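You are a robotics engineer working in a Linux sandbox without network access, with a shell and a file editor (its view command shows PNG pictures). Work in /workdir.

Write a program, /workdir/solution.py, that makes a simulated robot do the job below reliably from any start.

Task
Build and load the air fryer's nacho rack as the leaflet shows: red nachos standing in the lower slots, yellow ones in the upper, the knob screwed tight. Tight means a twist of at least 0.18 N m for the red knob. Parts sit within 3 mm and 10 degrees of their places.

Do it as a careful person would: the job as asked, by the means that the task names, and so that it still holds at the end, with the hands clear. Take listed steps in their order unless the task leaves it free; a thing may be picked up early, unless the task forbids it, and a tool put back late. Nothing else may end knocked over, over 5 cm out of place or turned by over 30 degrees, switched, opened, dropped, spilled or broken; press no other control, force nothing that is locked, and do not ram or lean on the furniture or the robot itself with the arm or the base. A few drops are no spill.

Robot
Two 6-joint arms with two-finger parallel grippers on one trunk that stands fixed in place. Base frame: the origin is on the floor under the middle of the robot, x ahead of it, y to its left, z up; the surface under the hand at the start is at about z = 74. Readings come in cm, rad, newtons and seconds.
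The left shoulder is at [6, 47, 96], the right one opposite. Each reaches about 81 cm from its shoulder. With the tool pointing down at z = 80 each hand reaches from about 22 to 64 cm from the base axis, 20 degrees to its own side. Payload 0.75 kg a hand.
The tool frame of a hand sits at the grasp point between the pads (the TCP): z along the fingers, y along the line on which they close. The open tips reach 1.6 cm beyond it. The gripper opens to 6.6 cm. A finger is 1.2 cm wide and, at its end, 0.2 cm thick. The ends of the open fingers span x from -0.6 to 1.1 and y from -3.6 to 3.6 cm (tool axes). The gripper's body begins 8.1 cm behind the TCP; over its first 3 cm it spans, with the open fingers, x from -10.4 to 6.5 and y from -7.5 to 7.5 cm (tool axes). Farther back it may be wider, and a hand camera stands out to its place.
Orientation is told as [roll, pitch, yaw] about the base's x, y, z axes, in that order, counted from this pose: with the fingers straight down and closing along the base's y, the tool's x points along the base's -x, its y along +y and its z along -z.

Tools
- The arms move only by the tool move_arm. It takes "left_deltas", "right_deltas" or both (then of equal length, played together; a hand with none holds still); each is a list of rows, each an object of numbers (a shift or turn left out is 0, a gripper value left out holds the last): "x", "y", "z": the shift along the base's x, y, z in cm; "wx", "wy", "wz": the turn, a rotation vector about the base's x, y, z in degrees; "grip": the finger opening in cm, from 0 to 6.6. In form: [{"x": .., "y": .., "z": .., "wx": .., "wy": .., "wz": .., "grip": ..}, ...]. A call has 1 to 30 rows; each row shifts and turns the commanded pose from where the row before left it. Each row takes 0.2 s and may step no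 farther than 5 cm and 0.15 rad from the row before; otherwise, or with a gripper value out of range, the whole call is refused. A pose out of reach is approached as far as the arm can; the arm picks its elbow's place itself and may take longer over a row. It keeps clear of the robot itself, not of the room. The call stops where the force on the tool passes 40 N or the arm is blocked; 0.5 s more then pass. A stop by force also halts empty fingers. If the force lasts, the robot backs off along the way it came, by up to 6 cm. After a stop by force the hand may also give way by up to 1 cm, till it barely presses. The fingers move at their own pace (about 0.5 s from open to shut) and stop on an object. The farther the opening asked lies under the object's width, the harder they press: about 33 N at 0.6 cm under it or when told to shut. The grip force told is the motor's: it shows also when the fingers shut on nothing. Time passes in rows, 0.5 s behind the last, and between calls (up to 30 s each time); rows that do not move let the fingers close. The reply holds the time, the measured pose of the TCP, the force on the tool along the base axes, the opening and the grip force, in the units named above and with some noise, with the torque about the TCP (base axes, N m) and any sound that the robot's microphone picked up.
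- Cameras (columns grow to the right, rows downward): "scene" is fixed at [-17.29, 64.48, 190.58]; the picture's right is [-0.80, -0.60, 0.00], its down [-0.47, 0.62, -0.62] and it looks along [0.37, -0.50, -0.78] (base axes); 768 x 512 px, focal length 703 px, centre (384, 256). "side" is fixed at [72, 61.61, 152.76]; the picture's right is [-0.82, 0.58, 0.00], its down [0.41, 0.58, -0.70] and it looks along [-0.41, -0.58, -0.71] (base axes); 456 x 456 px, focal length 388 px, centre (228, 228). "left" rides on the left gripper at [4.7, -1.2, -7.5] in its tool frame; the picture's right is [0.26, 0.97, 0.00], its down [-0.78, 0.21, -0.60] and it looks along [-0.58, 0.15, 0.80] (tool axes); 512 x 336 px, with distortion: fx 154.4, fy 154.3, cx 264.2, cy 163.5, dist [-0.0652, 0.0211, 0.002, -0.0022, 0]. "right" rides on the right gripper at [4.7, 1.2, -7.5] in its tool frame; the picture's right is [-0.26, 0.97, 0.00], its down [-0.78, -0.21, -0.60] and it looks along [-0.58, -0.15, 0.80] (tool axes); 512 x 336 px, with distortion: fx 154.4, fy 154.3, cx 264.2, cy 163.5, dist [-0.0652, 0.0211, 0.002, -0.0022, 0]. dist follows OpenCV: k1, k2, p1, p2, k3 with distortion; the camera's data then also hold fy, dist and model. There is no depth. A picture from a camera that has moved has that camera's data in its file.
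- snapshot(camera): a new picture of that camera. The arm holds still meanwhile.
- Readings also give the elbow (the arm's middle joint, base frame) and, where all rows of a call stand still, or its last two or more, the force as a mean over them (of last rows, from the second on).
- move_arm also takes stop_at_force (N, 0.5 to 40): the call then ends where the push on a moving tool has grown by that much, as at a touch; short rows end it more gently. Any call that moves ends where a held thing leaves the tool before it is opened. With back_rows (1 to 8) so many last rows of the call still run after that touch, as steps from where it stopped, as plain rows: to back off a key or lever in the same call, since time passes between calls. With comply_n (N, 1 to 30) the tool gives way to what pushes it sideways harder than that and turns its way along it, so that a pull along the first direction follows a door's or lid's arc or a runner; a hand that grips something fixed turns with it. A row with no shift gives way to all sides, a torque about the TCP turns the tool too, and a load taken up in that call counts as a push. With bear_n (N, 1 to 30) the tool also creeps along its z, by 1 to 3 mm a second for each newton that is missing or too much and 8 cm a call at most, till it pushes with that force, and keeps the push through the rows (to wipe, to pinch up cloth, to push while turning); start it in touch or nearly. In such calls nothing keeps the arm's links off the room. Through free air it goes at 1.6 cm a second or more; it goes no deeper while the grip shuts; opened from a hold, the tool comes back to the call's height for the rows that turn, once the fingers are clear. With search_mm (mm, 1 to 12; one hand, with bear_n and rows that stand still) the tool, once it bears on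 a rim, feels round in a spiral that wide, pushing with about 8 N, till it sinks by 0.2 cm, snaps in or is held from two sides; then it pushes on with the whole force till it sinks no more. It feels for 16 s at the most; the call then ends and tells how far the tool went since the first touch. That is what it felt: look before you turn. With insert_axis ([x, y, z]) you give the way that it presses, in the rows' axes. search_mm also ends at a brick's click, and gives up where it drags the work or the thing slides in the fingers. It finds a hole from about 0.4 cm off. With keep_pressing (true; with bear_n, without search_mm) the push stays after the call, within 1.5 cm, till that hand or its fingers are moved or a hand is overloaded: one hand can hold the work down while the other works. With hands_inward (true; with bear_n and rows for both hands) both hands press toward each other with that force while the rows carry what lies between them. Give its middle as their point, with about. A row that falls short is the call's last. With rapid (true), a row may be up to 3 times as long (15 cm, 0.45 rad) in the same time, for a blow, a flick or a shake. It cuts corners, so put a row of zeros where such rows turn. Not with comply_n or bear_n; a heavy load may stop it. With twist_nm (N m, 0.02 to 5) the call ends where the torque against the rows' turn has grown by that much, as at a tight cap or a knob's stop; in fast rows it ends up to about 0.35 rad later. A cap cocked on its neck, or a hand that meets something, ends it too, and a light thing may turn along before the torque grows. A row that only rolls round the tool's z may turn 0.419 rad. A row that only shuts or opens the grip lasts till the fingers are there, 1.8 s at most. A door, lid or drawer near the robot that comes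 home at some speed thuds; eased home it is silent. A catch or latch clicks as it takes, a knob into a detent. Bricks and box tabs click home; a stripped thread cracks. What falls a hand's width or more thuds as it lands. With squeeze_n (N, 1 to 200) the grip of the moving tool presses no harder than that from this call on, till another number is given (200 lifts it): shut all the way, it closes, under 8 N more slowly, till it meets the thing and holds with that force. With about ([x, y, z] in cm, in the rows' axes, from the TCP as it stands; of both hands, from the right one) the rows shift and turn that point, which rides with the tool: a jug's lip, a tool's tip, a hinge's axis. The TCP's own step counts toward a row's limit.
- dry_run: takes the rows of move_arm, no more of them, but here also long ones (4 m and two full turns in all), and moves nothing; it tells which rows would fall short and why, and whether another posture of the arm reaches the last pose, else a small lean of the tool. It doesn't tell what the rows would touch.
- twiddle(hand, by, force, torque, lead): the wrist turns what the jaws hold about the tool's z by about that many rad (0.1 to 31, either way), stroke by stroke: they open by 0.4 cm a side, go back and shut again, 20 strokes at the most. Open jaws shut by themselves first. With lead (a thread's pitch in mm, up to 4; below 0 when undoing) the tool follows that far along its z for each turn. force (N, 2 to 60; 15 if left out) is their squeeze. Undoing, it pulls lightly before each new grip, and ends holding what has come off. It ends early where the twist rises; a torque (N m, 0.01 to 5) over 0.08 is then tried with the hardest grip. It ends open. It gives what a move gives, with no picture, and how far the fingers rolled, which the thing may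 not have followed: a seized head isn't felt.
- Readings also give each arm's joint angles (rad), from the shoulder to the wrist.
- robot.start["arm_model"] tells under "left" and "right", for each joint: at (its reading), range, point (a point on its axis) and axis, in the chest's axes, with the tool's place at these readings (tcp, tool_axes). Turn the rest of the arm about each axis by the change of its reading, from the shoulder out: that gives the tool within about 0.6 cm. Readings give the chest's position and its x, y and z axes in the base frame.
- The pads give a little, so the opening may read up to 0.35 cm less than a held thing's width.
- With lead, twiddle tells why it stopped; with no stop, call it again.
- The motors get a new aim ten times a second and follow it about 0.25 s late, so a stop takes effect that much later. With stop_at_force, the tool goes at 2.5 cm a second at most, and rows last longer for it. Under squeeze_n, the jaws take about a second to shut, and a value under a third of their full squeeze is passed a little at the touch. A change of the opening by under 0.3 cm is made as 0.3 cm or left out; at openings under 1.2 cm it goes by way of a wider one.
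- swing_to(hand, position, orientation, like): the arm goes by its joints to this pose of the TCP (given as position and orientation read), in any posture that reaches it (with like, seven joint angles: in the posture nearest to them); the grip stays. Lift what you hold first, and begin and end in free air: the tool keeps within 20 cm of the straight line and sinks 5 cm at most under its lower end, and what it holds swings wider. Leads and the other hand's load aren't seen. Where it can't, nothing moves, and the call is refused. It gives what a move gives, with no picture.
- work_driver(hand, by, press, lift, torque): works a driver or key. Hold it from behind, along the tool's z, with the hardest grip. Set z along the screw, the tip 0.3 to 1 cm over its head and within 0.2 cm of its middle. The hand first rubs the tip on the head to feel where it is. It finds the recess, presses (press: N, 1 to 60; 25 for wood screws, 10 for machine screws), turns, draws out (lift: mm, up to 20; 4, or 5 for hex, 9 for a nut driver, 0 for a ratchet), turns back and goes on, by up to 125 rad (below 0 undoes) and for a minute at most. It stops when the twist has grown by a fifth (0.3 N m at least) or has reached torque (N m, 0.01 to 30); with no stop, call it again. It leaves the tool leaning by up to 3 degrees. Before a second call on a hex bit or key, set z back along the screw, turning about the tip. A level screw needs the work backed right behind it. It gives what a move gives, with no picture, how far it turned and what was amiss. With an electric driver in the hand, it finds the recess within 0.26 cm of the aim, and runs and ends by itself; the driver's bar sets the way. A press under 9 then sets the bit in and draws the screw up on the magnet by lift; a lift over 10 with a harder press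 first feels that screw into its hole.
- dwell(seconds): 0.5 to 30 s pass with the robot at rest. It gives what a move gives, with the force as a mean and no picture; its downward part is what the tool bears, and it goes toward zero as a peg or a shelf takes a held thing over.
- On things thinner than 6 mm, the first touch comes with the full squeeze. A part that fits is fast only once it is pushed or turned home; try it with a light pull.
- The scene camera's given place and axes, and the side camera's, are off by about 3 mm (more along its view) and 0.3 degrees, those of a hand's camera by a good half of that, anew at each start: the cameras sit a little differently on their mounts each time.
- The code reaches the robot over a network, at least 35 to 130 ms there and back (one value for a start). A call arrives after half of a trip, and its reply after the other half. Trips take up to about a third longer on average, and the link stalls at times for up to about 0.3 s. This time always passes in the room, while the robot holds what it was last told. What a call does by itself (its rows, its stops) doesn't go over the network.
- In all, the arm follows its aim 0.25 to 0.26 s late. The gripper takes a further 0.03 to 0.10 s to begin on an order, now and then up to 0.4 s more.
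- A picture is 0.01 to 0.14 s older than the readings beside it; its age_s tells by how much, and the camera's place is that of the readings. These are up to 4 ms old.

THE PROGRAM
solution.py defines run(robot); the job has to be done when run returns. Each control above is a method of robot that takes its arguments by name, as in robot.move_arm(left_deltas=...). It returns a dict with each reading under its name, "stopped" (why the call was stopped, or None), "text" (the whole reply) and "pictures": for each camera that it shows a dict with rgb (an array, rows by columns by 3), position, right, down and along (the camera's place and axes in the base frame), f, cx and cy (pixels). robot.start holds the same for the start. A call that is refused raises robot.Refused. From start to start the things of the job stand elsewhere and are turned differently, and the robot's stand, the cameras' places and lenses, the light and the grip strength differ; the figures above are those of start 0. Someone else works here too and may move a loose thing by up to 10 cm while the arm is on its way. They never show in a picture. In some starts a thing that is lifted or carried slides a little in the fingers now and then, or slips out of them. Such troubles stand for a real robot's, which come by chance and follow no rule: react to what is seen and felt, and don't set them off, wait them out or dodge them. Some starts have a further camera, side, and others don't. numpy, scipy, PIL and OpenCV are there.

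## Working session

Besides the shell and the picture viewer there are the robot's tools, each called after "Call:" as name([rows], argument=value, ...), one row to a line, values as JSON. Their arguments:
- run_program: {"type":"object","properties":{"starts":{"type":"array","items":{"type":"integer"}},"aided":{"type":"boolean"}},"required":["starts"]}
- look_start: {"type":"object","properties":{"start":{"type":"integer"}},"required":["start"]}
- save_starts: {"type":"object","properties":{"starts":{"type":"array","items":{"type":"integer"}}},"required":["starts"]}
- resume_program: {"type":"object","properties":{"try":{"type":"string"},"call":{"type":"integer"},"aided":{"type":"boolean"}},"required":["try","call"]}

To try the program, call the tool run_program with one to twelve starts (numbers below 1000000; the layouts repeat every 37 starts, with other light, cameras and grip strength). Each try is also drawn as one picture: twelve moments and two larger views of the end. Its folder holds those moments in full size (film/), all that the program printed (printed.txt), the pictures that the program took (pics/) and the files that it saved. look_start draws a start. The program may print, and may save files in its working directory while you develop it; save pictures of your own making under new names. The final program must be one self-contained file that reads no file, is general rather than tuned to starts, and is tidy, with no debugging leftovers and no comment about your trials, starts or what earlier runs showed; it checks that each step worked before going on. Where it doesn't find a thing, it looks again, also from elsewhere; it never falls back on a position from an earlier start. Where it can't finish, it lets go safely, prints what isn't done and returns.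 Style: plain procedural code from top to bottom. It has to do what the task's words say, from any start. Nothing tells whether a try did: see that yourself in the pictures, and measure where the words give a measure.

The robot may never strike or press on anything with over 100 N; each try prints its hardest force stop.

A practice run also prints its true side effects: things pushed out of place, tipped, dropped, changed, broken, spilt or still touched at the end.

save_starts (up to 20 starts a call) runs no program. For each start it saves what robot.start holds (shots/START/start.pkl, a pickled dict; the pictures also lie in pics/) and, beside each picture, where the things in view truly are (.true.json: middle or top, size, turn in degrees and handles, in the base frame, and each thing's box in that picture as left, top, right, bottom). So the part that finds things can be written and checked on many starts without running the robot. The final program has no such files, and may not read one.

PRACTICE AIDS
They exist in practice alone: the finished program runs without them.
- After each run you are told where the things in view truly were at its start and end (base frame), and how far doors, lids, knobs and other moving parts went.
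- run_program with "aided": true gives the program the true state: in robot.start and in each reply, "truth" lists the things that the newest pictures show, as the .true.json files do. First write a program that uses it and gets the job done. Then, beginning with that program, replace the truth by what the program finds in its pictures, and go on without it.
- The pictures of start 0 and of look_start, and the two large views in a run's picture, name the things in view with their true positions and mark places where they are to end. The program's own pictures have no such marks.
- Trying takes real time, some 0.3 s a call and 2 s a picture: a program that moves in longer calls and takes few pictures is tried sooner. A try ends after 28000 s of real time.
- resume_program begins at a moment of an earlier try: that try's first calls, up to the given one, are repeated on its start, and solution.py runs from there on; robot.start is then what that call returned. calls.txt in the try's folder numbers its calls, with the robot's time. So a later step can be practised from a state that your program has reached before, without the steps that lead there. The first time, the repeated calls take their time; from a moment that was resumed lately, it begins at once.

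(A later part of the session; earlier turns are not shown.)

```bash
cd /workdir && cat src/e_hand.py src/f_stack.py
```

```text
# ---------------------------------------------------------------- gripping and carrying

PINCH = 1.0
HOUSING = np.r_[[(x, y, -8.1) for x in np.linspace(-10.4, 6.5, 12) for y in np.linspace(-7.5, 7.5, 9)],
                [(x, y, z) for x, z in ((6.5, -6.2), (5.2, -6.6), (4.0, -7.0)) for y in (-3, -1.5, 0, 1.5, 3)]]


def pinch_at(point, yaw, lean):
    """The tool's pose that has the point between the fingers' ends."""
    return tool_at(point, yaw, lean) @ shift(z=-PINCH)


def comfortable(arm, pose, reach=REACH):
    q = inverse(arm, pose)
    return reaches(arm, pose, reach) and 0.33 < q[4] < 2.1 and abs(q[3]) < 1.85 and abs(q[5]) < 2.9


def at_cells(field, points):
    """The values that a map of the table has under the points."""
    cells = np.rint((points - job.floor.points[0, 0]) / CELL).astype(int).clip(0, len(field) - 1)
    return field[cells[..., 0], cells[..., 1]]


def awkwardness(arm, pose, opening, without):
    """What counts against a grip: a wrist turned far round, and a hand near the table or the things on it."""
    fingers = np.concatenate([(FINGER + (0, opening / 2, 0)) * (1, side, 1) for side in (-1, 1)])
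    points = apply(pose, np.r_[fingers, HOUSING])
    things = np.array(obstacles(without) + [(*job.pan.pose[:2, 3], 0.3 if job.top == TIP else 1.4, job.table + job.top)])
    beside = np.linalg.norm(points[:, None, :2] - things[:, :2], axis=2) - things[:, 2]
    foreign = at_cells(job.floor.room, points) + 0.3 * (points[:, 2] - job.table)
    clearance = min(np.maximum(beside, points[:, None, 2] - things[:, 3]).min(), foreign.min(),
                    points[len(fingers):, 2].min() - job.table)
    return 2 * abs(wrap(yaw_of(pose) - bearing(arm.shoulder, pose[:3, 3]))) + 25 * max(0.0, 1.1 - clearance)


def grip_costs(arm, part, foot, lean, yaws, rise):
    """For each yaw, how awkward it is to hold the part with its foot at a place and to raise it from there."""
    poses = [pinch_at(np.add(foot, (0, 0, part.pinch)), yaw, lean) for yaw in yaws]
    without = [part, job.pan] if foot[2] > job.table + 0.5 else [part]
    return np.array([awkwardness(arm, pose, part.width + 2, without)
                     if comfortable(arm, pose, part.reach) and comfortable(arm, shift(z=rise) @ pose, part.reach)
                     else np.inf for pose in poses])


def plan_grip(arm, part, foot, rise, twist=None, step=10, most=90):
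    """The cheapest way to take a part and set it down with its foot at a place: cost, grip here, grip there.

    twist, if given, is the turn that the part must get, up to quarter turns. The grips tried lie step degrees
    apart and lean by most degrees at most.
    """
    yaws, best = yaw_of(part.pose) + np.arange(0, 360, step) * DEG, (np.inf, None, None)
    for lean in np.arange(0, min(part.lean, most) + 1, 2) * DEG:
        if lean / DEG > best[0]:
            break
        costs = (grip_costs(arm, part, part.pose[:3, 3], lean, yaws, min(rise, 4))[:, None]
                 + grip_costs(arm, part, foot, lean, yaws + (twist or 0.0), rise) + lean / DEG)
        if twist is not None:
            costs[abs(wrap(yaws[:, None] - yaws, 90 * DEG)) > DEG] = np.inf
        i, j = np.unravel_index(costs.argmin(), costs.shape)
        if costs[i, j] < best[0]:
            best = (costs[i, j], pinch_at(part.pose[:3, 3] + (0, 0, part.pinch), yaws[i], lean),
                    pinch_at(np.add(foot, (0, 0, part.pinch)), yaws[j] + (twist or 0.0), lean))
    return best


def look_closely(arm, part, grasp):
    """Look at a part from just above its grip. Returns whether it is still there."""
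    open_to(arm, part.width + 2)
    travel(arm, grasp @ shift(z=-3.2), rest=1)
    view = look(arm)
    if not see_again(job.tier if part is job.pan and job.tier else part, view):
        return False
    if part is job.pan and not job.tier:
        see_post(view)
    if part.name == "rack":
        square_up(view, part)
    return True


def close_in(arm, grasp, width):
    """Go down to a grip from just above it, and shut the fingers. Returns whether they hold a thing of that width."""
    glide(arm, shift(z=1.1) @ grasp, speed=8.0)
    lower(arm, grasp, 0.6)
    if shut_on(arm, width):
        if VERBOSE: print('  took', arm.opening, err(arm, grasp)) #DEV
        return True
    print('MISSED', DEV.n, width, arm.opening, err(arm, grasp)) #DEV
    let_go(arm, width)
    return False


def in_fingers(arm, pose):
    """The pose, in the tool's frame, of a thing that was at a pose and has been gripped about its middle."""
    held = inv(where(arm)) @ pose
    held[1, 3] = 0.0
    return held


def take_part(arm, part, grasp):
    """Grip a part that the hand is above. Returns its pose in the hand, or None."""
    grasp = shift(*part.pose[:3, 3] + (0, 0, part.pinch) - apply(grasp, (0, 0, PINCH))) @ grasp
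    return in_fingers(arm, part.pose) if close_in(arm, grasp, part.width) else None


def let_go(arm, width):
    """Open the fingers and draw them back."""
    open_to(arm, min(max(width, arm.opening) + 1.2, WIDE))
    glide(arm, shift(z=2) @ where(arm) @ shift(z=-2.0), speed=10.0, rest=1)


def set_down(arm, part, held, end):
    """Put a held part on the table and let go."""
    travel(arm, shift(z=1.5) @ end, speed=12.0)
    lower(arm, shift(z=-0.05) @ end, 0.6)
    pose = where(arm) @ held
    part.pose = placed(*pose[:2, 3], job.table, yaw_of(pose))
    let_go(arm, part.width)


def carry(arm, part, spot):
    """Move a small part to a free spot on the table."""
    for _ in range(4):
        locate(arm, part)
        cost, grasp, end = plan_grip(arm, part, spot, 5.0)
        need(cost < np.inf, "the %s is out of reach" % part.name)
        print('carry', part.name, arm.side, round(cost, 1), six(grasp @ DOWN), six(end @ DOWN)) #DEV
        held = take_part(arm, part, grasp) if look_closely(arm, part, grasp) else None
        if held is not None:
            try:
                return set_down(arm, part, held, end)
            except Dropped:
                part.pose = shift(*where(arm)[:2, 3], job.table)
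    raise Unfinished("the %s could not be moved" % part.name)


# ---------------------------------------------------------------- making room

def free_cells(radius, without):
    """The table's cells, and at each the gap that a disc there leaves to the other things."""
    points = job.floor.points
    gaps = [apart(points.T, thing).T - thing[2] for thing in obstacles(without)]
    return points, np.min(gaps + [job.floor.room], 0) - radius


def small_parts():
    return [part for part in job.loose if part.radius < 2]


def pan_route(main, most):
    """Straight legs along which the pan slides to within a distance of the main arm, and as near the other as may be."""
    points, gaps = free_cells(job.pan.radius, [job.pan] + small_parts())
    gaps = np.minimum(gaps, job.floor.edge - 5.7)
    cost = 0.4 * np.maximum(10 - job.floor.edge, 0) + 0.6 * np.maximum(3 - gaps, 0)
    for arm in job.arms:
        distance = apart(points.T, arm.shoulder).T
        cost += 3 * np.maximum(distance - most, 0) if arm is main else np.maximum(distance - 57, 0)
    for part in small_parts():
        cost += 1.5 * (apart(points.T, part.pose[:3, 3]).T < 12)
    route, ends = [job.pan.pose[:3, 3]], points[gaps > 0.8]
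    for _ in range(3):
        ways = route[-1] + (ends - route[-1]) * np.linspace(0, 1, 30)[:, None, None]
        open_way = at_cells(gaps, ways).min(0) >= min(0.8, at_cells(gaps, route[-1]) - 0.2)
        gains = np.where(open_way, at_cells(cost, route[-1]) - at_cells(cost, ends), 0) - 0.02 * apart(ends.T, route[-1])
        if len(ends) == 0 or gains.max() < 2.5:
            break
        route.append(ends[gains.argmax()])
    return route


def side_spot(arm, part, way):
    """A free place for a small part, well within the arm's reach and away from the pan's way."""
    points, gaps = free_cells(part.radius, [part])
    distance = apart(points.T, arm.shoulder).T
    cost = (4 * np.maximum(4 - gaps, 0) + 4 * np.maximum(3.5 - job.floor.edge, 0) + 2 * np.maximum(distance - 53, 0)
            + 2 * np.maximum(28 - distance, 0) + 0.1 * apart(points.T, part.pose[:3, 3]).T
            + 2 * np.maximum(17 - np.min([apart(points.T, point).T for point in way], 0), 0))
    for other in job.arms:
        cost += 100 * (side_of(other) * apply(inv(other.stand.pose), points)[..., 1] > -7)
    return points[np.unravel_index(cost.argmin(), cost.shape)]


def nearer_arm(pose):
    return min(job.arms, key=lambda arm: apart(arm.shoulder, pose[:3, 3]))


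def slide_pan(spot):
    """Slide the pan straight to a spot, by its post or the hub of the upper rack: it is too heavy to lift."""
    arm = min(job.arms, key=lambda arm: plan_grip(arm, job.pan, spot, 0.0)[0])
    expected = job.pan.pose[:3, 3]
    locate(arm, job.pan)
    cost, grasp, end = plan_grip(arm, job.pan, spot, 0.0, 0.0)
    if grasp is None:
        cost, grasp, end = plan_grip(arm, job.pan, spot, 0.0)
    need(cost < np.inf, "the pan is out of reach")
    if apart(expected, job.pan.pose[:3, 3]) > 2 or not look_closely(arm, job.pan, grasp):
        return
    held = take_part(arm, job.pan, grasp)
    if held is not None:
        print('slide', arm.side, six(grasp @ DOWN), six(end @ DOWN)) #DEV
        try:
            glide(arm, shift(z=where(arm)[2, 3] - end[2, 3]) @ end, speed=7.0, rest=1)
        except Dropped:
            pass
        if VERBOSE: print('  slid', err(arm, end), arm.force, arm.opening) #DEV
        pose = where(arm) @ held
        pose = placed(*pose[:2, 3], job.table, yaw_of(pose))
        if job.tier:
            job.tier.pose = pose @ inv(job.pan.pose) @ job.tier.pose
        job.pan.pose = pose
        let_go(arm, job.pan.width)
        locate(arm, job.pan)


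def bring_pan(main, most=54.5):
    """Move the pan to where the arms reach it, and the small parts out of its way."""
    for _ in range(6):
        route = pan_route(main, most)
        print('pan route', np.array(route)[:, :2].round(1).tolist(), np.array([apart(a.shoulder, route[-1]) for a in job.arms]), main.side) #DEV
        if len(route) == 1:
            return
        way = np.concatenate([np.linspace(a, b, 12) for a, b in zip(route, route[1:])])
        for part in small_parts():
            if apart(way[2:].T, part.pose[:3, 3]).min() < 11.5:
                arm = nearer_arm(part.pose)
                carry(arm, part, side_spot(arm, part, way))
        slide_pan(route[1])


# ---------------------------------------------------------------- stacking on the post

def feel_post(arm):
    """Find how the square post is turned: the jaws come closest when they lie flat on two of its sides."""
    pan, felt, turns = job.pan, [], np.arange(90) * DEG
    locate(arm, pan)
    for _ in range(12):
        grasp = plan_grip(arm, pan, pan.pose[:3, 3], 0.0, step=90)[1]
        need(grasp is not None, "the pan is out of reach")
        if not felt:
            if not look_closely(arm, pan, grasp) or take_part(arm, pan, grasp) is None:
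                locate(arm, pan)
                continue
        else:
            glide(arm, grasp)
            if not shut_on(arm, pan.width):
                felt = []
                let_go(arm, pan.width)
                continue
        felt = felt[-1:] + [(yaw_of(where(arm)), arm.opening)]
        print('feel', round(felt[-1][0] / DEG), arm.opening) #DEV
        middle = apply(where(arm) @ in_fingers(arm, shift(z=pan.pinch) @ pan.pose), (0, 0, 0))
        open_to(arm, pan.width + 2)
        if felt[-1][1] < 0.83:
            pan.pose = placed(*middle[:2], job.table, felt[-1][0])
            glide(arm, shift(z=4) @ where(arm))
            if look_closely(arm, pan, grasp):
                return
            felt = []
            continue
        misfit = sum(weight * (0.8 * (abs(np.cos(turns - yaw)) + abs(np.sin(turns - yaw))) - 0.05 - width) ** 2
                     for weight, (yaw, width) in zip((3, 1), felt[::-1]))
        pan.pose = placed(*middle[:2], job.table, turns[misfit.argmin()])
    raise Unfinished("the pan's post was not found")


def in_hand(arm, part, held):
    """Look at a held part, since it may have slid in the fingers."""
    view = look(arm)
    seen, merit = refit(part, view, view.tool @ held, (0.3, 0.3, 0.3, 0.05, 0.05, part.spin / 3))
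    if VERBOSE: print('  in hand', six(inv(view.tool @ held) @ seen)) #DEV
    return held if merit < 0.45 else inv(view.tool) @ seen


def sink(arm, goal, step):
    """Lower the tool to the goal; where the held part rests on an edge, stir it till it goes on."""
    left = lower(arm, goal, step)
    for radius in (0.12, 0.2, 0.3, 0.4):
        if left < 0.35:
            break
        print('wiggle', DEV.n, radius, err(arm, goal), arm.force) #DEV
        wiggle(arm, radius, 0.4 * radius)
        if where(arm)[2, 3] - goal[2, 3] < left - 0.15:
            left = lower(arm, goal, step)
    return left < 0.35


def slide_on(arm, seated, seat):
    """Lower a held part over the post till the tool is at its seated pose. Returns whether it got there."""
    stages = (TIP + 0.15, 0.5), (SHOULDER + 0.15, 0.4), (SHOULDER - 1.0, 0.3), (seat, 0.9)
    return all(sink(arm, shift(z=height - seat) @ seated, step) for height, step in stages)


def try_on_post(arm, part, seat):
    """Take a part and slide it down the post, till its foot is at the given height. Returns whether it got there."""
    locate(arm, part)
    foot, rise = job.pan.pose[:3, 3] + (0, 0, seat), TIP + 1.5 - seat
    grasp = plan_grip(arm, part, foot, rise)[1]
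    need(grasp is not None, "the %s is out of reach" % part.name)
    if not look_closely(arm, part, grasp):
        return False
    twist = yaw_of(job.pan.pose) - yaw_of(part.pose) if part.name == "rack" else None
    cost, grasp, end = plan_grip(arm, part, foot, rise, twist)
    print('put', part.name, arm.side, round(cost, 1), six(grasp @ DOWN), six(end @ DOWN)) #DEV
    held = take_part(arm, part, grasp)
    if held is None:
        return False
    grasp = where(arm)
    travel(arm, shift(z=rise) @ end, rest=1, speed=14.0)
    held = in_hand(arm, part, held)
    yaw = yaw_of(where(arm) @ held)
    if twist is not None:
        yaw += wrap(yaw_of(job.pan.pose) - yaw, 90 * DEG)
    if slide_on(arm, placed(*foot, yaw) @ inv(held), seat):
        part.pose = placed(*foot, yaw)
        let_go(arm, part.width)
        return True
    glide(arm, shift(z=rise) @ end, speed=5.0)
    set_down(arm, part, held, grasp)
    return False


def put_on_post(arm, part):
    """Put a rack or the riser on the post, on top of what is there."""
    seat = job.pan.height if job.tier else BOSS
    for _ in range(4):
        if part.name == "rack":
            feel_post(arm)
        else:
            locate(arm, job.pan)
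        try:
            if try_on_post(arm, part, seat):
                break
        except Dropped:
            part.pose = shift(*where(arm)[:2, 3], job.table)
    else:
        raise Unfinished("the %s did not go on the post" % part.name)
    job.loose = [other for other in job.loose if other is not part]
    part.foot, job.pan.height = seat, seat + part.height
    if part.name == "rack":
        job.tier = part
        locate(arm, part)
        print('tier', six(part.pose)) #DEV
        need(abs(part.pose[2, 3] - job.table - seat) < 0.35, "the rack is not seated")
    if seat > 5:
        job.pan.pinch, job.pan.width = seat + part.pinch, part.width


def screw_knob(arm):
    """Set the knob on the post's threaded tip and screw it tight."""
    knob, seat = job.knob, job.pan.height
    for _ in range(5):
        locate(arm, job.pan)
        foot = job.pan.pose[:3, 3] + (0, 0, seat)
        locate(arm, knob)
        cost, grasp, end = plan_grip(arm, knob, foot, 2.5, step=45, most=0)
        if cost > 20:
            carry(arm, knob, side_spot(arm, knob, [foot]))
            continue
        print('knob', arm.side, round(cost, 1), six(grasp @ DOWN), six(end @ DOWN)) #DEV
        held = take_part(arm, knob, grasp) if look_closely(arm, knob, grasp) else None
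        if held is None:
            continue
        travel(arm, shift(z=2.5) @ end, rest=1)
        held = in_hand(arm, knob, held)
        seated = placed(*foot, yaw_of(where(arm) @ held)) @ inv(held)
        mark('knob') #DEV
        lower(arm, shift(z=TIP + 0.15 - seat) @ seated, 0.5)
        left = lower(arm, seated, 0.25)
        print('knob rests', left) #DEV
        return seated
    raise Unfinished("the knob could not be set on the post")
```

```bash
cd /workdir && cat src/g_nacho.py src/dev.py tmp/e5.py tmp/e7.py
```

```text
# ---------------------------------------------------------------- the nachos

NACHO_PINCH, NACHO_WIDTH, NACHO_OPENING = 2.9, 0.3, 1.8


def slot_pose(holder, k):
    pose = holder.pose @ holder.slots[k]
    return placed(*pose[:3, 3], yaw_of(pose))


def slot_grip(arm, pose, lean, rise, pinch=NACHO_PINCH):
    """The better of the two ways to hold a nacho that stands at the pose: its cost and the tool's pose."""
    best = np.inf, None
    for flip in (0, np.pi):
        grasp = pinch_at(apply(pose, (0, 0, pinch)), yaw_of(pose) + flip, lean)
        if comfortable(arm, grasp, 57.6) and comfortable(arm, shift(z=rise) @ grasp):
            cost = awkwardness(arm, grasp, NACHO_OPENING, [job.pan, arm.stand])
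            if cost < best[0]:
                best = cost, grasp
    return best


def plan_nacho(arm, sources, targets):
    """The cheapest move from one of some slots to one of others, each given as holder and number, or None."""
    best = 60.0, None
    for lean in np.arange(0, 35, 2) * DEG:
        if lean / DEG > best[0] or not sources or not targets:
            break
        ends = [min(((*slot_grip(arm, slot_pose(*slot), lean, 2.8), slot) for slot in slots), key=lambda end: end[0])
                for slots in (sources, targets)]
        cost = ends[0][0] + ends[1][0] + lean / DEG
        if cost < best[0]:
            best = cost, SimpleNamespace(arm=arm, lean=lean, source=ends[0][2], target=ends[1][2], cost=cost,
                                         grasp=ends[0][1], end=ends[1][1])
    return best[1]


def see_nacho(views, colour, pose, spread=(0.4, 0.08, 0.03, 0.04, 0.02, 0.02)):
    """The pose of a nacho that stands near the given one, or None."""
    seen, share, count = fit(views, PAINTS[colour], [NACHO], pose, spread, (5, 3, 2, 1.5))
    if VERBOSE: print('  nacho', six(inv(pose) @ seen), round(share, 2), count) #DEV
    return seen if share > 0.3 and count > 8 else None


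def take_nacho(arm, holder, k, grasp):
    """Take the nacho out of a slot. Returns its pose in the hand, or None."""
    before = slot_pose(holder, k)
    open_to(arm, NACHO_OPENING)
    travel(arm, shift(z=3.2) @ grasp if reaches(arm, shift(z=3.2) @ grasp) else grasp @ shift(z=-3.2), rest=1)
    view = look(arm)
    if not see_again(holder, view):
        locate(arm, holder)
        return None
    pose = slot_pose(holder, k)
    seen = see_nacho([view], holder.load[k], pose)
    if seen is not None:
        pose = pose @ shift(*(inv(pose) @ seen)[:2, 3])
    if not close_in(arm, pose @ inv(before) @ grasp, NACHO_WIDTH):
        return None
    held = inv(where(arm)) @ pose
    held = shift(y=-apply(held, (0, 0, NACHO_PINCH))[1]) @ held
    glide(arm, shift(z=2.5) @ where(arm), speed=8.0)
    return held


def set_nacho(arm, holder, k, end, held, colour):
    """Stand the held nacho in a slot and let go. Returns whether it went in."""
    for _ in range(3):
        flip = turn(z=np.pi * round((yaw_of(end @ held) - yaw_of(slot_pose(holder, k))) / np.pi))
        travel(arm, shift(z=2.8) @ slot_pose(holder, k) @ flip @ inv(held), rest=1)
        view = look(arm)
        see_nacho([view], colour, view.tool @ held, (0.3, 0.02, 0.3, 0.01, 0.15, 0.01)) #DEV
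        if not see_again(holder, view):
            locate(arm, holder)
            continue
        seated = slot_pose(holder, k) @ flip @ inv(held)
        lower(arm, shift(z=1.55) @ seated, 0.5)
        left = lower(arm, seated, 0.55)
        if VERBOSE: print('  set', err(arm, seated)) #DEV
        if left < 0.6:
            let_go(arm, NACHO_WIDTH)
            return True
        print('NOT IN', DEV.n, left) #DEV
        glide(arm, shift(z=2.8) @ seated, speed=6.0)
    return False


def move_nacho(move):
    arm, (source, i), (target, j) = move.arm, move.source, move.target
    colour = source.load[i]
    print('nacho', DEV.n, arm.side, colour, source.name, i, '->', j, 'lean', round(move.lean / DEG), 'cost', round(move.cost, 1)) #DEV
    held = take_nacho(arm, source, i, move.grasp)
    if held is None:
        return
    source.load[i] = None
    if set_nacho(arm, target, j, move.end, held, colour):
        target.load[j] = colour
        view = look(arm)
        see_again(target, view)
        nacho_colour([view], slot_pose(target, j))
        see_nacho([view], colour, slot_pose(target, j))
    else:
        need(set_nacho(arm, source, i, move.grasp, held, colour), "a nacho went into no slot")
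        source.load[i] = colour


def read_stand(arm):
    """See which nachos are in the arm's stand."""
    stand, views = arm.stand, []
    open_to(arm, WIDE)
    locate(arm, stand)
    for along in (-6, 5):
        travel(arm, vantage(arm, apply(stand.pose, (along, 0, 2)), 17, yaw_of(stand.pose) - side_of(arm) * 75 * DEG), rest=1)
        views.append(look(arm))
        see_again(stand, views[-1])
    stand.load = [nacho_colour(views, slot_pose(stand, k)) for k in range(8)]
    print('stand', arm.side, six(stand.pose), stand.load) #DEV


def slide_stand(arm, distance):
    """Slide the arm's stand along its length, by the nacho in its nearest slot or by that slot's walls."""
    stand = arm.stand
    pinch, width = (NACHO_PINCH - 0.6, NACHO_WIDTH) if stand.load[0] else (0.85, 0.8)
    before = slot_pose(stand, 0)
    grasp = min((slot_grip(arm, before, lean * DEG, 2.5, pinch) for lean in (0, 10, 20)), key=lambda grip: grip[0])[1]
    need(grasp is not None, "the nacho stand is out of reach")
    open_to(arm, width + 1.5)
    travel(arm, shift(z=3.5) @ grasp, rest=1)
    if see_again(stand, look(arm)) and close_in(arm, slot_pose(stand, 0) @ inv(before) @ grasp, width):
        start = where(arm)
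        glide(arm, shift(*distance * stand.pose[:3, 0]) @ start, speed=4.0, rest=1)
        stand.pose = shift(*where(arm)[:2, 3] - start[:2, 3]) @ stand.pose
        let_go(arm, width)
    locate(arm, stand)


def draw_stand(arm):
    """Draw the stand nearer, if the arm does not reach all of its nachos."""
    read_stand(arm)
    arm.stand.home = arm.stand.pose
    for _ in range(3):
        ahead, aside = apply(inv(arm.stand.pose), arm.shoulder)[:2] - arm.stand.slots[7][:2, 3]
        excess = -ahead - np.sqrt(57.0 ** 2 - max(abs(aside) - 3, 8) ** 2)
        print('excess', excess) #DEV
        if excess < 0:
            return
        slide_stand(arm, -excess - 0.6)


def return_stand(arm):
    """Push the stand back to where it was."""
    for _ in range(3):
        distance = (inv(arm.stand.pose) @ arm.stand.home)[0, 3]
        print('stand off by', distance) #DEV
        if distance < 1.5:
            return
        slide_stand(arm, distance)


def fill_tier(main, colour):
    """Stand a nacho of that colour in each slot of the topmost rack.

    The other arm goes first, since it reaches only the slots on its side. Where those are too few, the main
    arm moves nachos on from them.
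    """
    other, tier = next(arm for arm in job.arms if arm is not main), job.tier
    for _ in range(30):
        empty = [(tier, k) for k in range(8) if tier.load[k] is None]
        if not empty:
            return
        stock = {arm.side: [(arm.stand, k) for k in range(8) if arm.stand.load[k] == colour] for arm in job.arms}
        if stock[other.side]:
            move = plan_nacho(other, stock[other.side], empty)
            if move is None:
                near = [(tier, k) for k in range(8) if tier.load[k] and plan_nacho(other, stock[other.side], [(tier, k)])]
                move = plan_nacho(main, near, empty)
        else:
            move = plan_nacho(main, stock[main.side], empty)
        need(move is not None, "%d %s nachos are missing or out of reach" % (len(empty), colour))
        move_nacho(move)
    raise Unfinished("the %s nachos are not all in place" % colour)


# ---- development wrapper (never part of the final program)
import pickle, base64, zlib, time
np.set_printoptions(precision=2, suppress=True, linewidth=160)
VERBOSE = False
DEV = SimpleNamespace(drives=[], n=0, log=[], moves=[], marks={}, last=None, truth=None)
class Spy:
    def __init__(s, robot): s._r = robot; s.Refused = robot.Refused; s.start = robot.start
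    def __getattr__(s, name):
        f = getattr(s._r, name)
        def call(**kw):
            out = f(**kw); DEV.n += 1
            if name == 'snapshot':
                DEV.truth = out.get('truth')
                import sys
                fr = sys._getframe(1); tag = []
                while fr and len(tag) < 4: tag.append(fr.f_code.co_name); fr = fr.f_back
                arm = [a for a in job.arms if a.side == kw['camera']]
                DEV.log.append(dict(n=DEV.n, cam=kw['camera'], pic=dict(out['pictures'][kw['camera']]), truth=out.get('truth'), tag='<'.join(tag[1:]),
                                    job=freeze(('robot', 'floor'))))
            else:
                DEV.last = out
                DEV.moves.append((DEV.n, name, kw, {k: v for k, v in out.items() if k not in ('pictures', 'truth')}))
            return out
        return call
def freeze(skip):
    keep = [getattr(a, 'views', None) for a in job.arms]
    for a in job.arms: a.views = None
    out = pickle.dumps({k: v for k, v in vars(job).items() if k not in skip})
    for a, v in zip(job.arms, keep): a.views = v
    return out
def mark(name):
    f = job.floor; small = SimpleNamespace(points=f.points[0, 0], edge=(f.edge * 4).clip(0, 100).astype(np.int8), room=(f.room * 4).clip(-100, 100).astype(np.int8), n=len(f.points))
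    DEV.marks[name] = (DEV.n, base64.b64encode(zlib.compress(pickle.dumps((freeze(('robot', 'floor')), small)))).decode())
    print('MARK', name, DEV.n, 't', DEV.last and DEV.last['clock'])
def restore(robot, n, blob):
    state, f = pickle.loads(zlib.decompress(base64.b64decode(blob))); vars(job).update(pickle.loads(state)); job.robot = robot; DEV.n = n
    half = (f.n - 1) / 2 * CELL; job.floor = SimpleNamespace(points=grid(f.points + half, half, CELL, job.table), edge=f.edge / 4, room=f.room / 4)
def dump():
    open("out.txt", "w").write("\n".join(OUT) + "\n")
    pickle.dump(DEV.log, open('log.pkl', 'wb')); pickle.dump(DEV.moves, open('mov.pkl', 'wb')); pickle.dump(DEV.marks, open('marks.pkl', 'wb'))
    pickle.dump(DEV.drives, open('drives.pkl', 'wb'))
    if hasattr(DEV, 'extra'): pickle.dump(DEV.extra, open('extra.pkl', 'wb'))
def err(arm, pose):
    e = gap(pose, where(arm)); return np.r_[e[:3] * 10, e[3:] / DEG].round(1)
def six(p): return np.r_[p[:3, 3], turn_of(turn(z=-yaw_of(p)) @ p)[:2] / DEG, yaw_of(p) / DEG]
import builtins
OUT = []
def print(*a):
    line = " ".join(str(x) for x in a); OUT.append(line)
    if line.startswith(("UNFIN", "DROP", "STOP", "!")): builtins.print(line[:160])
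def run(robot):
    try: experiment(Spy(robot))
    except Unfinished as e: print("UNFINISHED", e)
    finally: dump()
def truth(name):
    T = DEV.truth['things'] if isinstance(DEV.truth, dict) else DEV.truth
    return [t for t in T or [] if name in t['name']]
def brief(reply): return ' | '.join(l for l in reply['text'].split('\n') if not l.startswith(('left', 'right', 'chest', 'clock', 'stops so')))
def experiment(robot):
    global VERBOSE
    begin(robot); survey(); mark('survey')
    main = job.main = nearer_arm(job.knob.pose); other = [a for a in job.arms if a is not main][0]
    VERBOSE = True
    bring_pan(main); mark('pan')
    put_on_post(main, main.rack); bring_pan(main); mark('rack')
    put_on_post(nearer_arm(job.riser.pose), job.riser); mark('riser')
    for arm in job.arms: draw_stand(arm)
    mark('stands')
    fill_tier(main, 'red'); mark('red')
    put_on_post(other, other.rack); mark('rack2')
    screw_knob(main); mark('knobset')
def roll(arm, angle, sink=0.0, **options):
    pose, n = where(arm), int(abs(angle) / 0.14) + 1
    return drive(arm, [shift(z=-sink * k / n) @ pose @ turn(z=angle * k / n) for k in range(1, n + 1)], **options)
def rep(arm, tag):
    print(tag, DEV.n, 'q5', round(arm.q[5], 3), 'pos', where(arm)[:3, 3], 'tq', DEV.last[arm.side + '_wrist_torque'], 'F', arm.force, arm.opening, DEV.last['stopped'])
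def peek(arm):
    look(arm); print('   truth', [(t['name'][:9], t['centre'], t['yaw']) for t in truth('a') if 'nacho' not in t['name']])
def experiment(robot):
    restore(robot, N0, BLOB); take(robot.start)
    arm = job.main; base = where(arm)
    peek(arm)
    for stroke in range(9):
        stop = roll(arm, 2.6 - arm.q[5], twist_nm=0.12); rep(arm, 'fwd'); peek(arm)
        if stop: break
        if stroke == 0: glide(arm, shift(z=0.01) @ where(arm)); rep(arm, 'relieve')
        z = where(arm)[2, 3]
        open_to(arm, 3.6); rep(arm, 'open')
        roll(arm, -(int((arm.q[5] + 2.7) / (np.pi / 4))) * np.pi / 4); rep(arm, 'back')
        peek(arm)
        shut_on(arm, 2.65); rep(arm, 'shut')
    for k in range(25):
        take(robot.move_arm(right_deltas=[{'wz': -1.0}, {}, {}])); rep(arm, 'step')
        if k % 6 == 5: peek(arm)
    open_to(arm, 4.0); rep(arm, 'open')
    glide(arm, shift(z=4) @ where(arm)); peek(arm)
```

```bash
cd /workdir && cat src/b_see.py src/c_cal.py
```

```text
# ---------------------------------------------------------------- pictures

UNSEEN, BLUE, WOOD, RED, DARK, GREY = range(6)
CELL = 0.4
TABLE_COLOUR = np.array([128.0, 147.0, 168.0])
FINGER = np.array([(x, y, z) for x, z, thick in ((0.75, 1.7, 0.4), (-0.7, 1.7, 0.4), (1.1, -0.5, 1.2), (1.7, -3.0, 3.4),
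                                                  (2.2, -6.0, 3.6), (-2.2, -6.5, 3.6)) for y in (-0.03, thick)])


def camera_pose(picture):
    pose = shift(*picture["position"])
    pose[:3, :3] = Rotation.from_matrix(np.array([picture[k] for k in ("right", "down", "along")]).T).as_matrix()
    return pose


def project(view, points):
    local = apply(inv(view.pose), points)
    depth = np.maximum(local[..., 2], 0.05)
    x, y = np.clip(local[..., 0] / depth, -3, 3), np.clip(local[..., 1] / depth, -3, 3)
    k1, k2, p1, p2, k3 = view.dist
    r = x * x + y * y
    g = 1 + r * (k1 + r * (k2 + r * k3))
    x, y = x * g + 2 * p1 * x * y + p2 * (r + 2 * x * x), y * g + p1 * (r + 2 * y * y) + 2 * p2 * x * y
    return np.stack([x, y], -1) * view.focal + view.centre


def outline(view, body, spacing=2.5):
    """Points round the silhouette of a convex body, and the silhouette's direction at each."""
    local = apply(inv(view.pose), body)
    flat = local[:, :2] / np.maximum(local[:, 2:], 0.05)
    corners = body[cv2.convexHull(flat.astype(np.float32), returnPoints=False).ravel()]
    sides = np.roll(corners, -1, 0) - corners
    pixels = project(view, corners)
    run = np.r_[0, np.cumsum(np.linalg.norm(np.roll(pixels, -1, 0) - pixels, axis=1) + 1e-9)]
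    count = int(np.clip(run[-1] / spacing, 20, 240))
    at = np.interp((np.arange(count) + 0.5) / count * run[-1], run, np.arange(len(run)))
    k = at.astype(int)
    return corners[k] + sides[k] * (at - k)[:, None], sides[k] / np.linalg.norm(sides[k], axis=1)[:, None]


def cover(view, body):
    """The pixels that a convex body hides."""
    mask = np.zeros(view.rgb.shape[:2], np.uint8)
    cv2.fillPoly(mask, [np.rint(project(view, outline(view, body)[0])).astype(np.int32)], 1)
    return mask > 0


def grow(mask, cells):
    size = 2 * cells + 1
    return cv2.dilate(mask.astype(np.uint8), cv2.getStructuringElement(cv2.MORPH_ELLIPSE, (size, size))) > 0


def table_tint(picture):
    """The gains that give the table, the bluest large thing in the picture, its usual colour."""
    rgb = cv2.GaussianBlur(np.asarray(picture["rgb"], np.float32), (0, 0), 2).reshape(-1, 3)
    rgb = rgb[rgb[:, 1] > 85]
    blueness = np.log(rgb[:, 2] + 1) - np.log(rgb[:, 0] + 1)
    return TABLE_COLOUR / np.median(rgb[blueness > np.percentile(blueness, 96) - 0.1], 0)


def make_view(arm, picture):
    """A picture of a hand's camera, with balanced colours and the camera's true pose."""
    rgb = np.asarray(picture["rgb"])
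    view = SimpleNamespace(rgb=(rgb * arm.tint).astype(np.float32), dist=picture.get("dist", np.zeros(5)),
                           focal=np.array([picture["f"], picture.get("fy", picture["f"])]),
                           centre=np.array([picture["cx"], picture["cy"]]) - 0.5,
                           q=inverse(arm, camera_pose(picture) @ inv(arm.mount)))
    view.tool = forward(arm, view.q + arm.offsets)
    view.pose = view.tool @ arm.lens
    fingers = [cover(view, apply(view.tool, (FINGER + (0, arm.opening / 2, 0)) * (1, side, 1))) for side in (-1, 1)]
    view.clear = ~grow(fingers[0] | fingers[1], 2)
    return view


def look(arm):
    return make_view(arm, job.robot.snapshot(camera=arm.side)["pictures"][arm.side])


def labels(view):
    """The kind of colour of each pixel."""
    r, g, b = np.moveaxis(cv2.GaussianBlur(view.rgb, (0, 0), 0.7), 2, 0)
    warm = r - b > 12 + 0.2 * r
    return np.select([~view.clear, warm & (r > 1.75 * g), warm, g < 80, b - r > 8 + 0.09 * g, g < 95],
                     [UNSEEN, RED, WOOD, DARK, BLUE, DARK], GREY).astype(np.uint8)


def sample(view, image, points):
    """The image's values at points of the room; NaN where the camera does not see them."""
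    pixels = project(view, points).astype(np.float32)
    values = cv2.remap(np.where(view.clear, image, np.nan).astype(np.float32), pixels[..., 0], pixels[..., 1],
                       cv2.INTER_LINEAR, borderValue=np.nan)
    return np.where(apply(inv(view.pose), points)[..., 2] > 0.5, values, np.nan)


def grid(middle, half, cell, z):
    steps = np.arange(-round(half / cell), round(half / cell) + 1) * cell
    return np.stack(np.broadcast_arrays(middle[0] + steps[:, None], middle[1] + steps, z), -1)


def find_edges(view, image, bodies, width):
    """Where the image rises most steeply on the way out of each body, near its silhouette."""
    points, along = map(np.concatenate, zip(*[outline(view, body) for body in bodies]))
    pixels = project(view, points)
    normals = (project(view, points + 0.01 * along) - pixels)[:, ::-1] * (1, -1)
    normals /= np.linalg.norm(normals, axis=1)[:, None] + 1e-12
    steps = np.arange(-width - 1.5, width + 1.51, 0.25)
    probes = pixels[:, None] + normals[:, None] * steps[:, None]
    profile = map_coordinates(image, [probes[..., 1], probes[..., 0]], order=1, cval=np.nan)
    seen = np.isfinite(profile).all(1)
    rise = np.nan_to_num(profile[:, 8:] - profile[:, :-8])
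    steps = steps[4:-4]
    k = 2 + (rise * np.exp(-0.3 * (steps / width) ** 2))[:, 2:-2].argmax(1)
    before, peak, after = (rise[np.arange(len(k)), k + d] for d in (-2, 0, 2))
    found = seen & (peak > 7) & (peak >= np.maximum(before, after))
    offset = steps[k] + 0.25 * (before - after) / np.minimum(before - 2 * peak + after, -1e-6)
    return points[found], (pixels + normals * offset[:, None])[found], normals[found], seen.sum()


def fit(views, paint, bodies, pose, spread, widths=(6, 3, 2, 1.5)):
    """Fit a thing's pose to its edges in the views.

    paint(view) gives an image that is lower inside the bodies than outside, NaN where it must not
    be used. spread says how far the pose may be off, along and about the thing's own axes.
    Returns the pose, the share of the visible outline that lies on edges, and how many points do.
    """
    images = [np.where(view.clear, gaussian_filter(paint(view), 0.6), np.nan) for view in views]
    spread, change = np.array(spread, float), np.zeros(6)
    for width in widths:
        now = pose @ nudge(change * spread)
        edges = [find_edges(view, image, [apply(now, body) for body in bodies], width)
                 for view, image in zip(views, images)]

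        def misses(x):
            moved = pose @ nudge(x * spread) @ inv(now)
            return np.concatenate([((project(view, apply(moved, points)) - pixels) * normals).sum(1)
                                   for view, (points, pixels, normals, _) in zip(views, edges)])

        for _ in range(5):
            miss = misses(change)
            slope = np.array([misses(change + 1e-4 * e) - miss for e in np.eye(6)]).T / 1e-4
            weight = 1 / (1 + (miss / (0.25 * width)) ** 2) / (0.5 * width) ** 2
            change -= np.linalg.solve(slope.T * weight @ slope + np.eye(6), slope.T @ (weight * miss) + change)
    good = int((abs(misses(change)) < 0.7).sum())
    return pose @ nudge(change * spread), good / max(sum(edge[3] for edge in edges), 1), good


def ring(radius, z, count=40, x=0.0, y=0.0):
    angles = np.arange(count) * 2 * np.pi / count
    return np.c_[x + radius * np.cos(angles), y + radius * np.sin(angles), np.full(count, z)]


def top_view(views, middle, half, z):
    """Colour kinds on a level plane, each cell taken from the camera most nearly above it."""
    points = grid(middle, half, CELL, z)
    kinds, nearest = np.zeros(points.shape[:2], np.uint8), np.full(points.shape[:2], np.inf)
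    for view in views:
        pixels = project(view, points).astype(np.float32)
        seen = cv2.remap(labels(view), pixels[..., 0], pixels[..., 1], cv2.INTER_NEAREST)
        distance = apart(points.T, view.pose[:3, 3]).T
        better = (seen != UNSEEN) & (distance < nearest) & (apply(inv(view.pose), points)[..., 2] > 0.5)
        kinds[better], nearest[better] = seen[better], distance[better]
    return points, kinds


def stand_out(kinds, wanted, outside):
    """For each cell, how well a shape there has the wanted colours and bare table round it.

    outside holds the distance from the shape's rim for the cells round its middle, below 0 within it.
    """
    means = []
    for part, mask in ((outside < 0, np.isin(kinds, wanted)), ((outside > 0.3) & (outside < 2), kinds > BLUE)):
        kernel = (part / part.sum()).astype(np.float32)
        share, total = (cv2.filter2D(m.astype(np.float32), -1, kernel, borderType=cv2.BORDER_CONSTANT)
                        for m in (kinds != UNSEEN, mask))
        means.append(np.where(share > 0.35, total / np.maximum(share, 0.35), np.nan))
    return np.nan_to_num(means[0] - 0.7 * means[1])


def find_discs(views, colour, radius, z, near, within):
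    """The places near a point where a disc of that colour stands out from the table, best first."""
    points, kinds = top_view(views, near, within + radius + 2, z)
    score = stand_out(kinds, [colour], np.hypot(*grid((0, 0), radius + 2, CELL, 0).T[:2]) - radius)
    score *= apart(points.T, near).T <= within
    found = []
    while score.max() > 0.33 and len(found) < 6:
        found.append(points[np.unravel_index(score.argmax(), score.shape)])
        score *= apart(points.T, found[-1]).T > radius + 2
    return found


# ---------------------------------------------------------------- the racks

PLATE = 0.27
HOLE_PLACES = [(r * np.cos(a), r * np.sin(a), size) for r, size in ((6.8, 0.733), (4.8, 0.575))
               for a in (22.5 + 45 * np.arange(8)) * DEG]
HOLES = [ring(size, PLATE, 16, x, y) for x, y, size in HOLE_PLACES]


def rack_paint(view):
    return view.rgb[..., 0]


def match_holes(view, pose, within, degrees=22.5):
    """The shift and turn in its plane that best lay a rack's holes on dark spots."""
    cell = 0.15
    points = grid((0, 0), within + 7.5, cell, PLATE)
    image = sample(view, np.log(rack_paint(view) + 20), apply(pose, points))
    seen = np.isfinite(image)

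    def blur(size):
        return gaussian_filter(np.nan_to_num(image), size / cell) / (gaussian_filter(seen * 1.0, size / cell) + 1e-6)

    spots = np.clip(blur(0.75) - blur(0.3), -0.1, 0.1) * seen
    middle, span = len(points) // 2, int(within / cell)
    best = (-np.inf, pose)
    for yaw in np.arange(-degrees, degrees, 1.5) * DEG:
        cells = middle + np.rint(apply(turn(z=yaw), HOLE_PLACES)[:, :2] / cell).astype(int)
        score = sum(spots[i - span:i + span + 1, j - span:j + span + 1] for i, j in cells)
        i, j = np.unravel_index(score.argmax(), score.shape)
        if score[i, j] > best[0]:
            best = score[i, j], pose @ placed((i - span) * cell, (j - span) * cell, 0, yaw)
    return best[1]


def see_rack_freely(view, near):
    """A rack on the table as a camera of unknown tilt sees it, or None."""
    for middle in find_discs([view], GREY, 8.4, job.table + 0.5, near, 13)[:2]:
        guess = match_holes(view, shift(middle[0], middle[1], job.table), 1.2)
        for yaw in (0, 22.5 * DEG):
            pose, share, count = fit([view], rack_paint, HOLES, guess @ turn(z=yaw), (1, 1, 1, 0.08, 0.08, 0.05),
                                     (4, 3, 2, 1.5))
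            if share > 0.55 and count > 50:
                return pose
    return None


def solve_calibration(arm, sights):
    """Fit the joints' offsets and the camera's seat so that all views show the rack in one place."""
    last = forward(arm, sights[-1][0] + arm.offsets) @ arm.lens @ sights[-1][1]
    doubt = np.r_[0.012, 0.015, 0.015, 0.06, 0.06, 0.06, [0.15] * 3, [0.004] * 3, 5, 5, 0.1, 1]

    def rack(x):
        return placed(last[0, 3] + x[12], last[1, 3] + x[13], job.table + x[14], yaw_of(last) + x[15])

    def errors(x):
        rows = np.array([gap(rack(x), forward(arm, q + x[:6]) @ arm.mount @ nudge(x[6:12]) @ seen)
                         for q, seen in sights])
        rows[:, 5] = wrap(rows[:, 5], 45 * DEG)
        return rows / (0.04, 0.04, 0.05, 0.004, 0.004, 0.002)

    x = doubt * least_squares(lambda u: np.r_[errors(u * doubt).ravel(), u], np.r_[arm.offsets, [0] * 10] / doubt,
                              loss="soft_l1", f_scale=2).x
    arm.offsets, arm.lens = x[:6], arm.mount @ nudge(x[6:12])
    return rack(x), abs(errors(x)).max()


def vantage(arm, target, distance, yaw=None, lean=0.0):
    """A pose within reach from which the camera sees the target, clear of the fingers."""
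    facing = bearing(arm.shoulder, target)
    yaw = facing if yaw is None else yaw
    back = shift(0.22 * distance - 4.7, 0, 7.5 - distance)
    while abs(wrap(yaw - facing)) < 40 * DEG and lean < 45 * DEG and not reaches(arm, tool_at(target, yaw, lean) @ back):
        lean += 2 * DEG
    pose = tool_at(target, yaw, lean) @ back
    while not reaches(arm, pose):
        pose = shift(*-0.5 * heading(facing)) @ pose
    return pose


CALIBRATION_VIEWS = ((0, 0, 24), (45, 0, 20), (85, 28, 19), (95, 0, 16), (15, 0, 15), (-40, 0, 18), (-85, 28, 19),
                     (-95, 0, 21), (-10, 0, 19))


def calibrate(arm, rack):
    """Look at a rack from many sides, to learn where the hand truly is. Returns the rack's pose."""
    sights = []
    for k in range(3 * len(CALIBRATION_VIEWS)):
        yaw, lean, distance = CALIBRATION_VIEWS[k % len(CALIBRATION_VIEWS)]
        middle = rack[:3, 3]
        travel(arm, vantage(arm, middle, distance, bearing(arm.shoulder, middle) + yaw * DEG, lean * DEG), 6.0, rest=1)
        view = look(arm)
        seen = see_rack_freely(view, middle)
        if seen is None:
            continue
        sights.append((view.q, inv(view.pose) @ seen))
        rack, worst = solve_calibration(arm, sights)
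        if worst > 2.5: print('cal', k, six(seen), worst) #DEV
        while worst > 6 and len(sights) > 1:
            sights.pop(0)
            rack, worst = solve_calibration(arm, sights)
        if len(sights) == len(CALIBRATION_VIEWS):
            return rack
    return None
```

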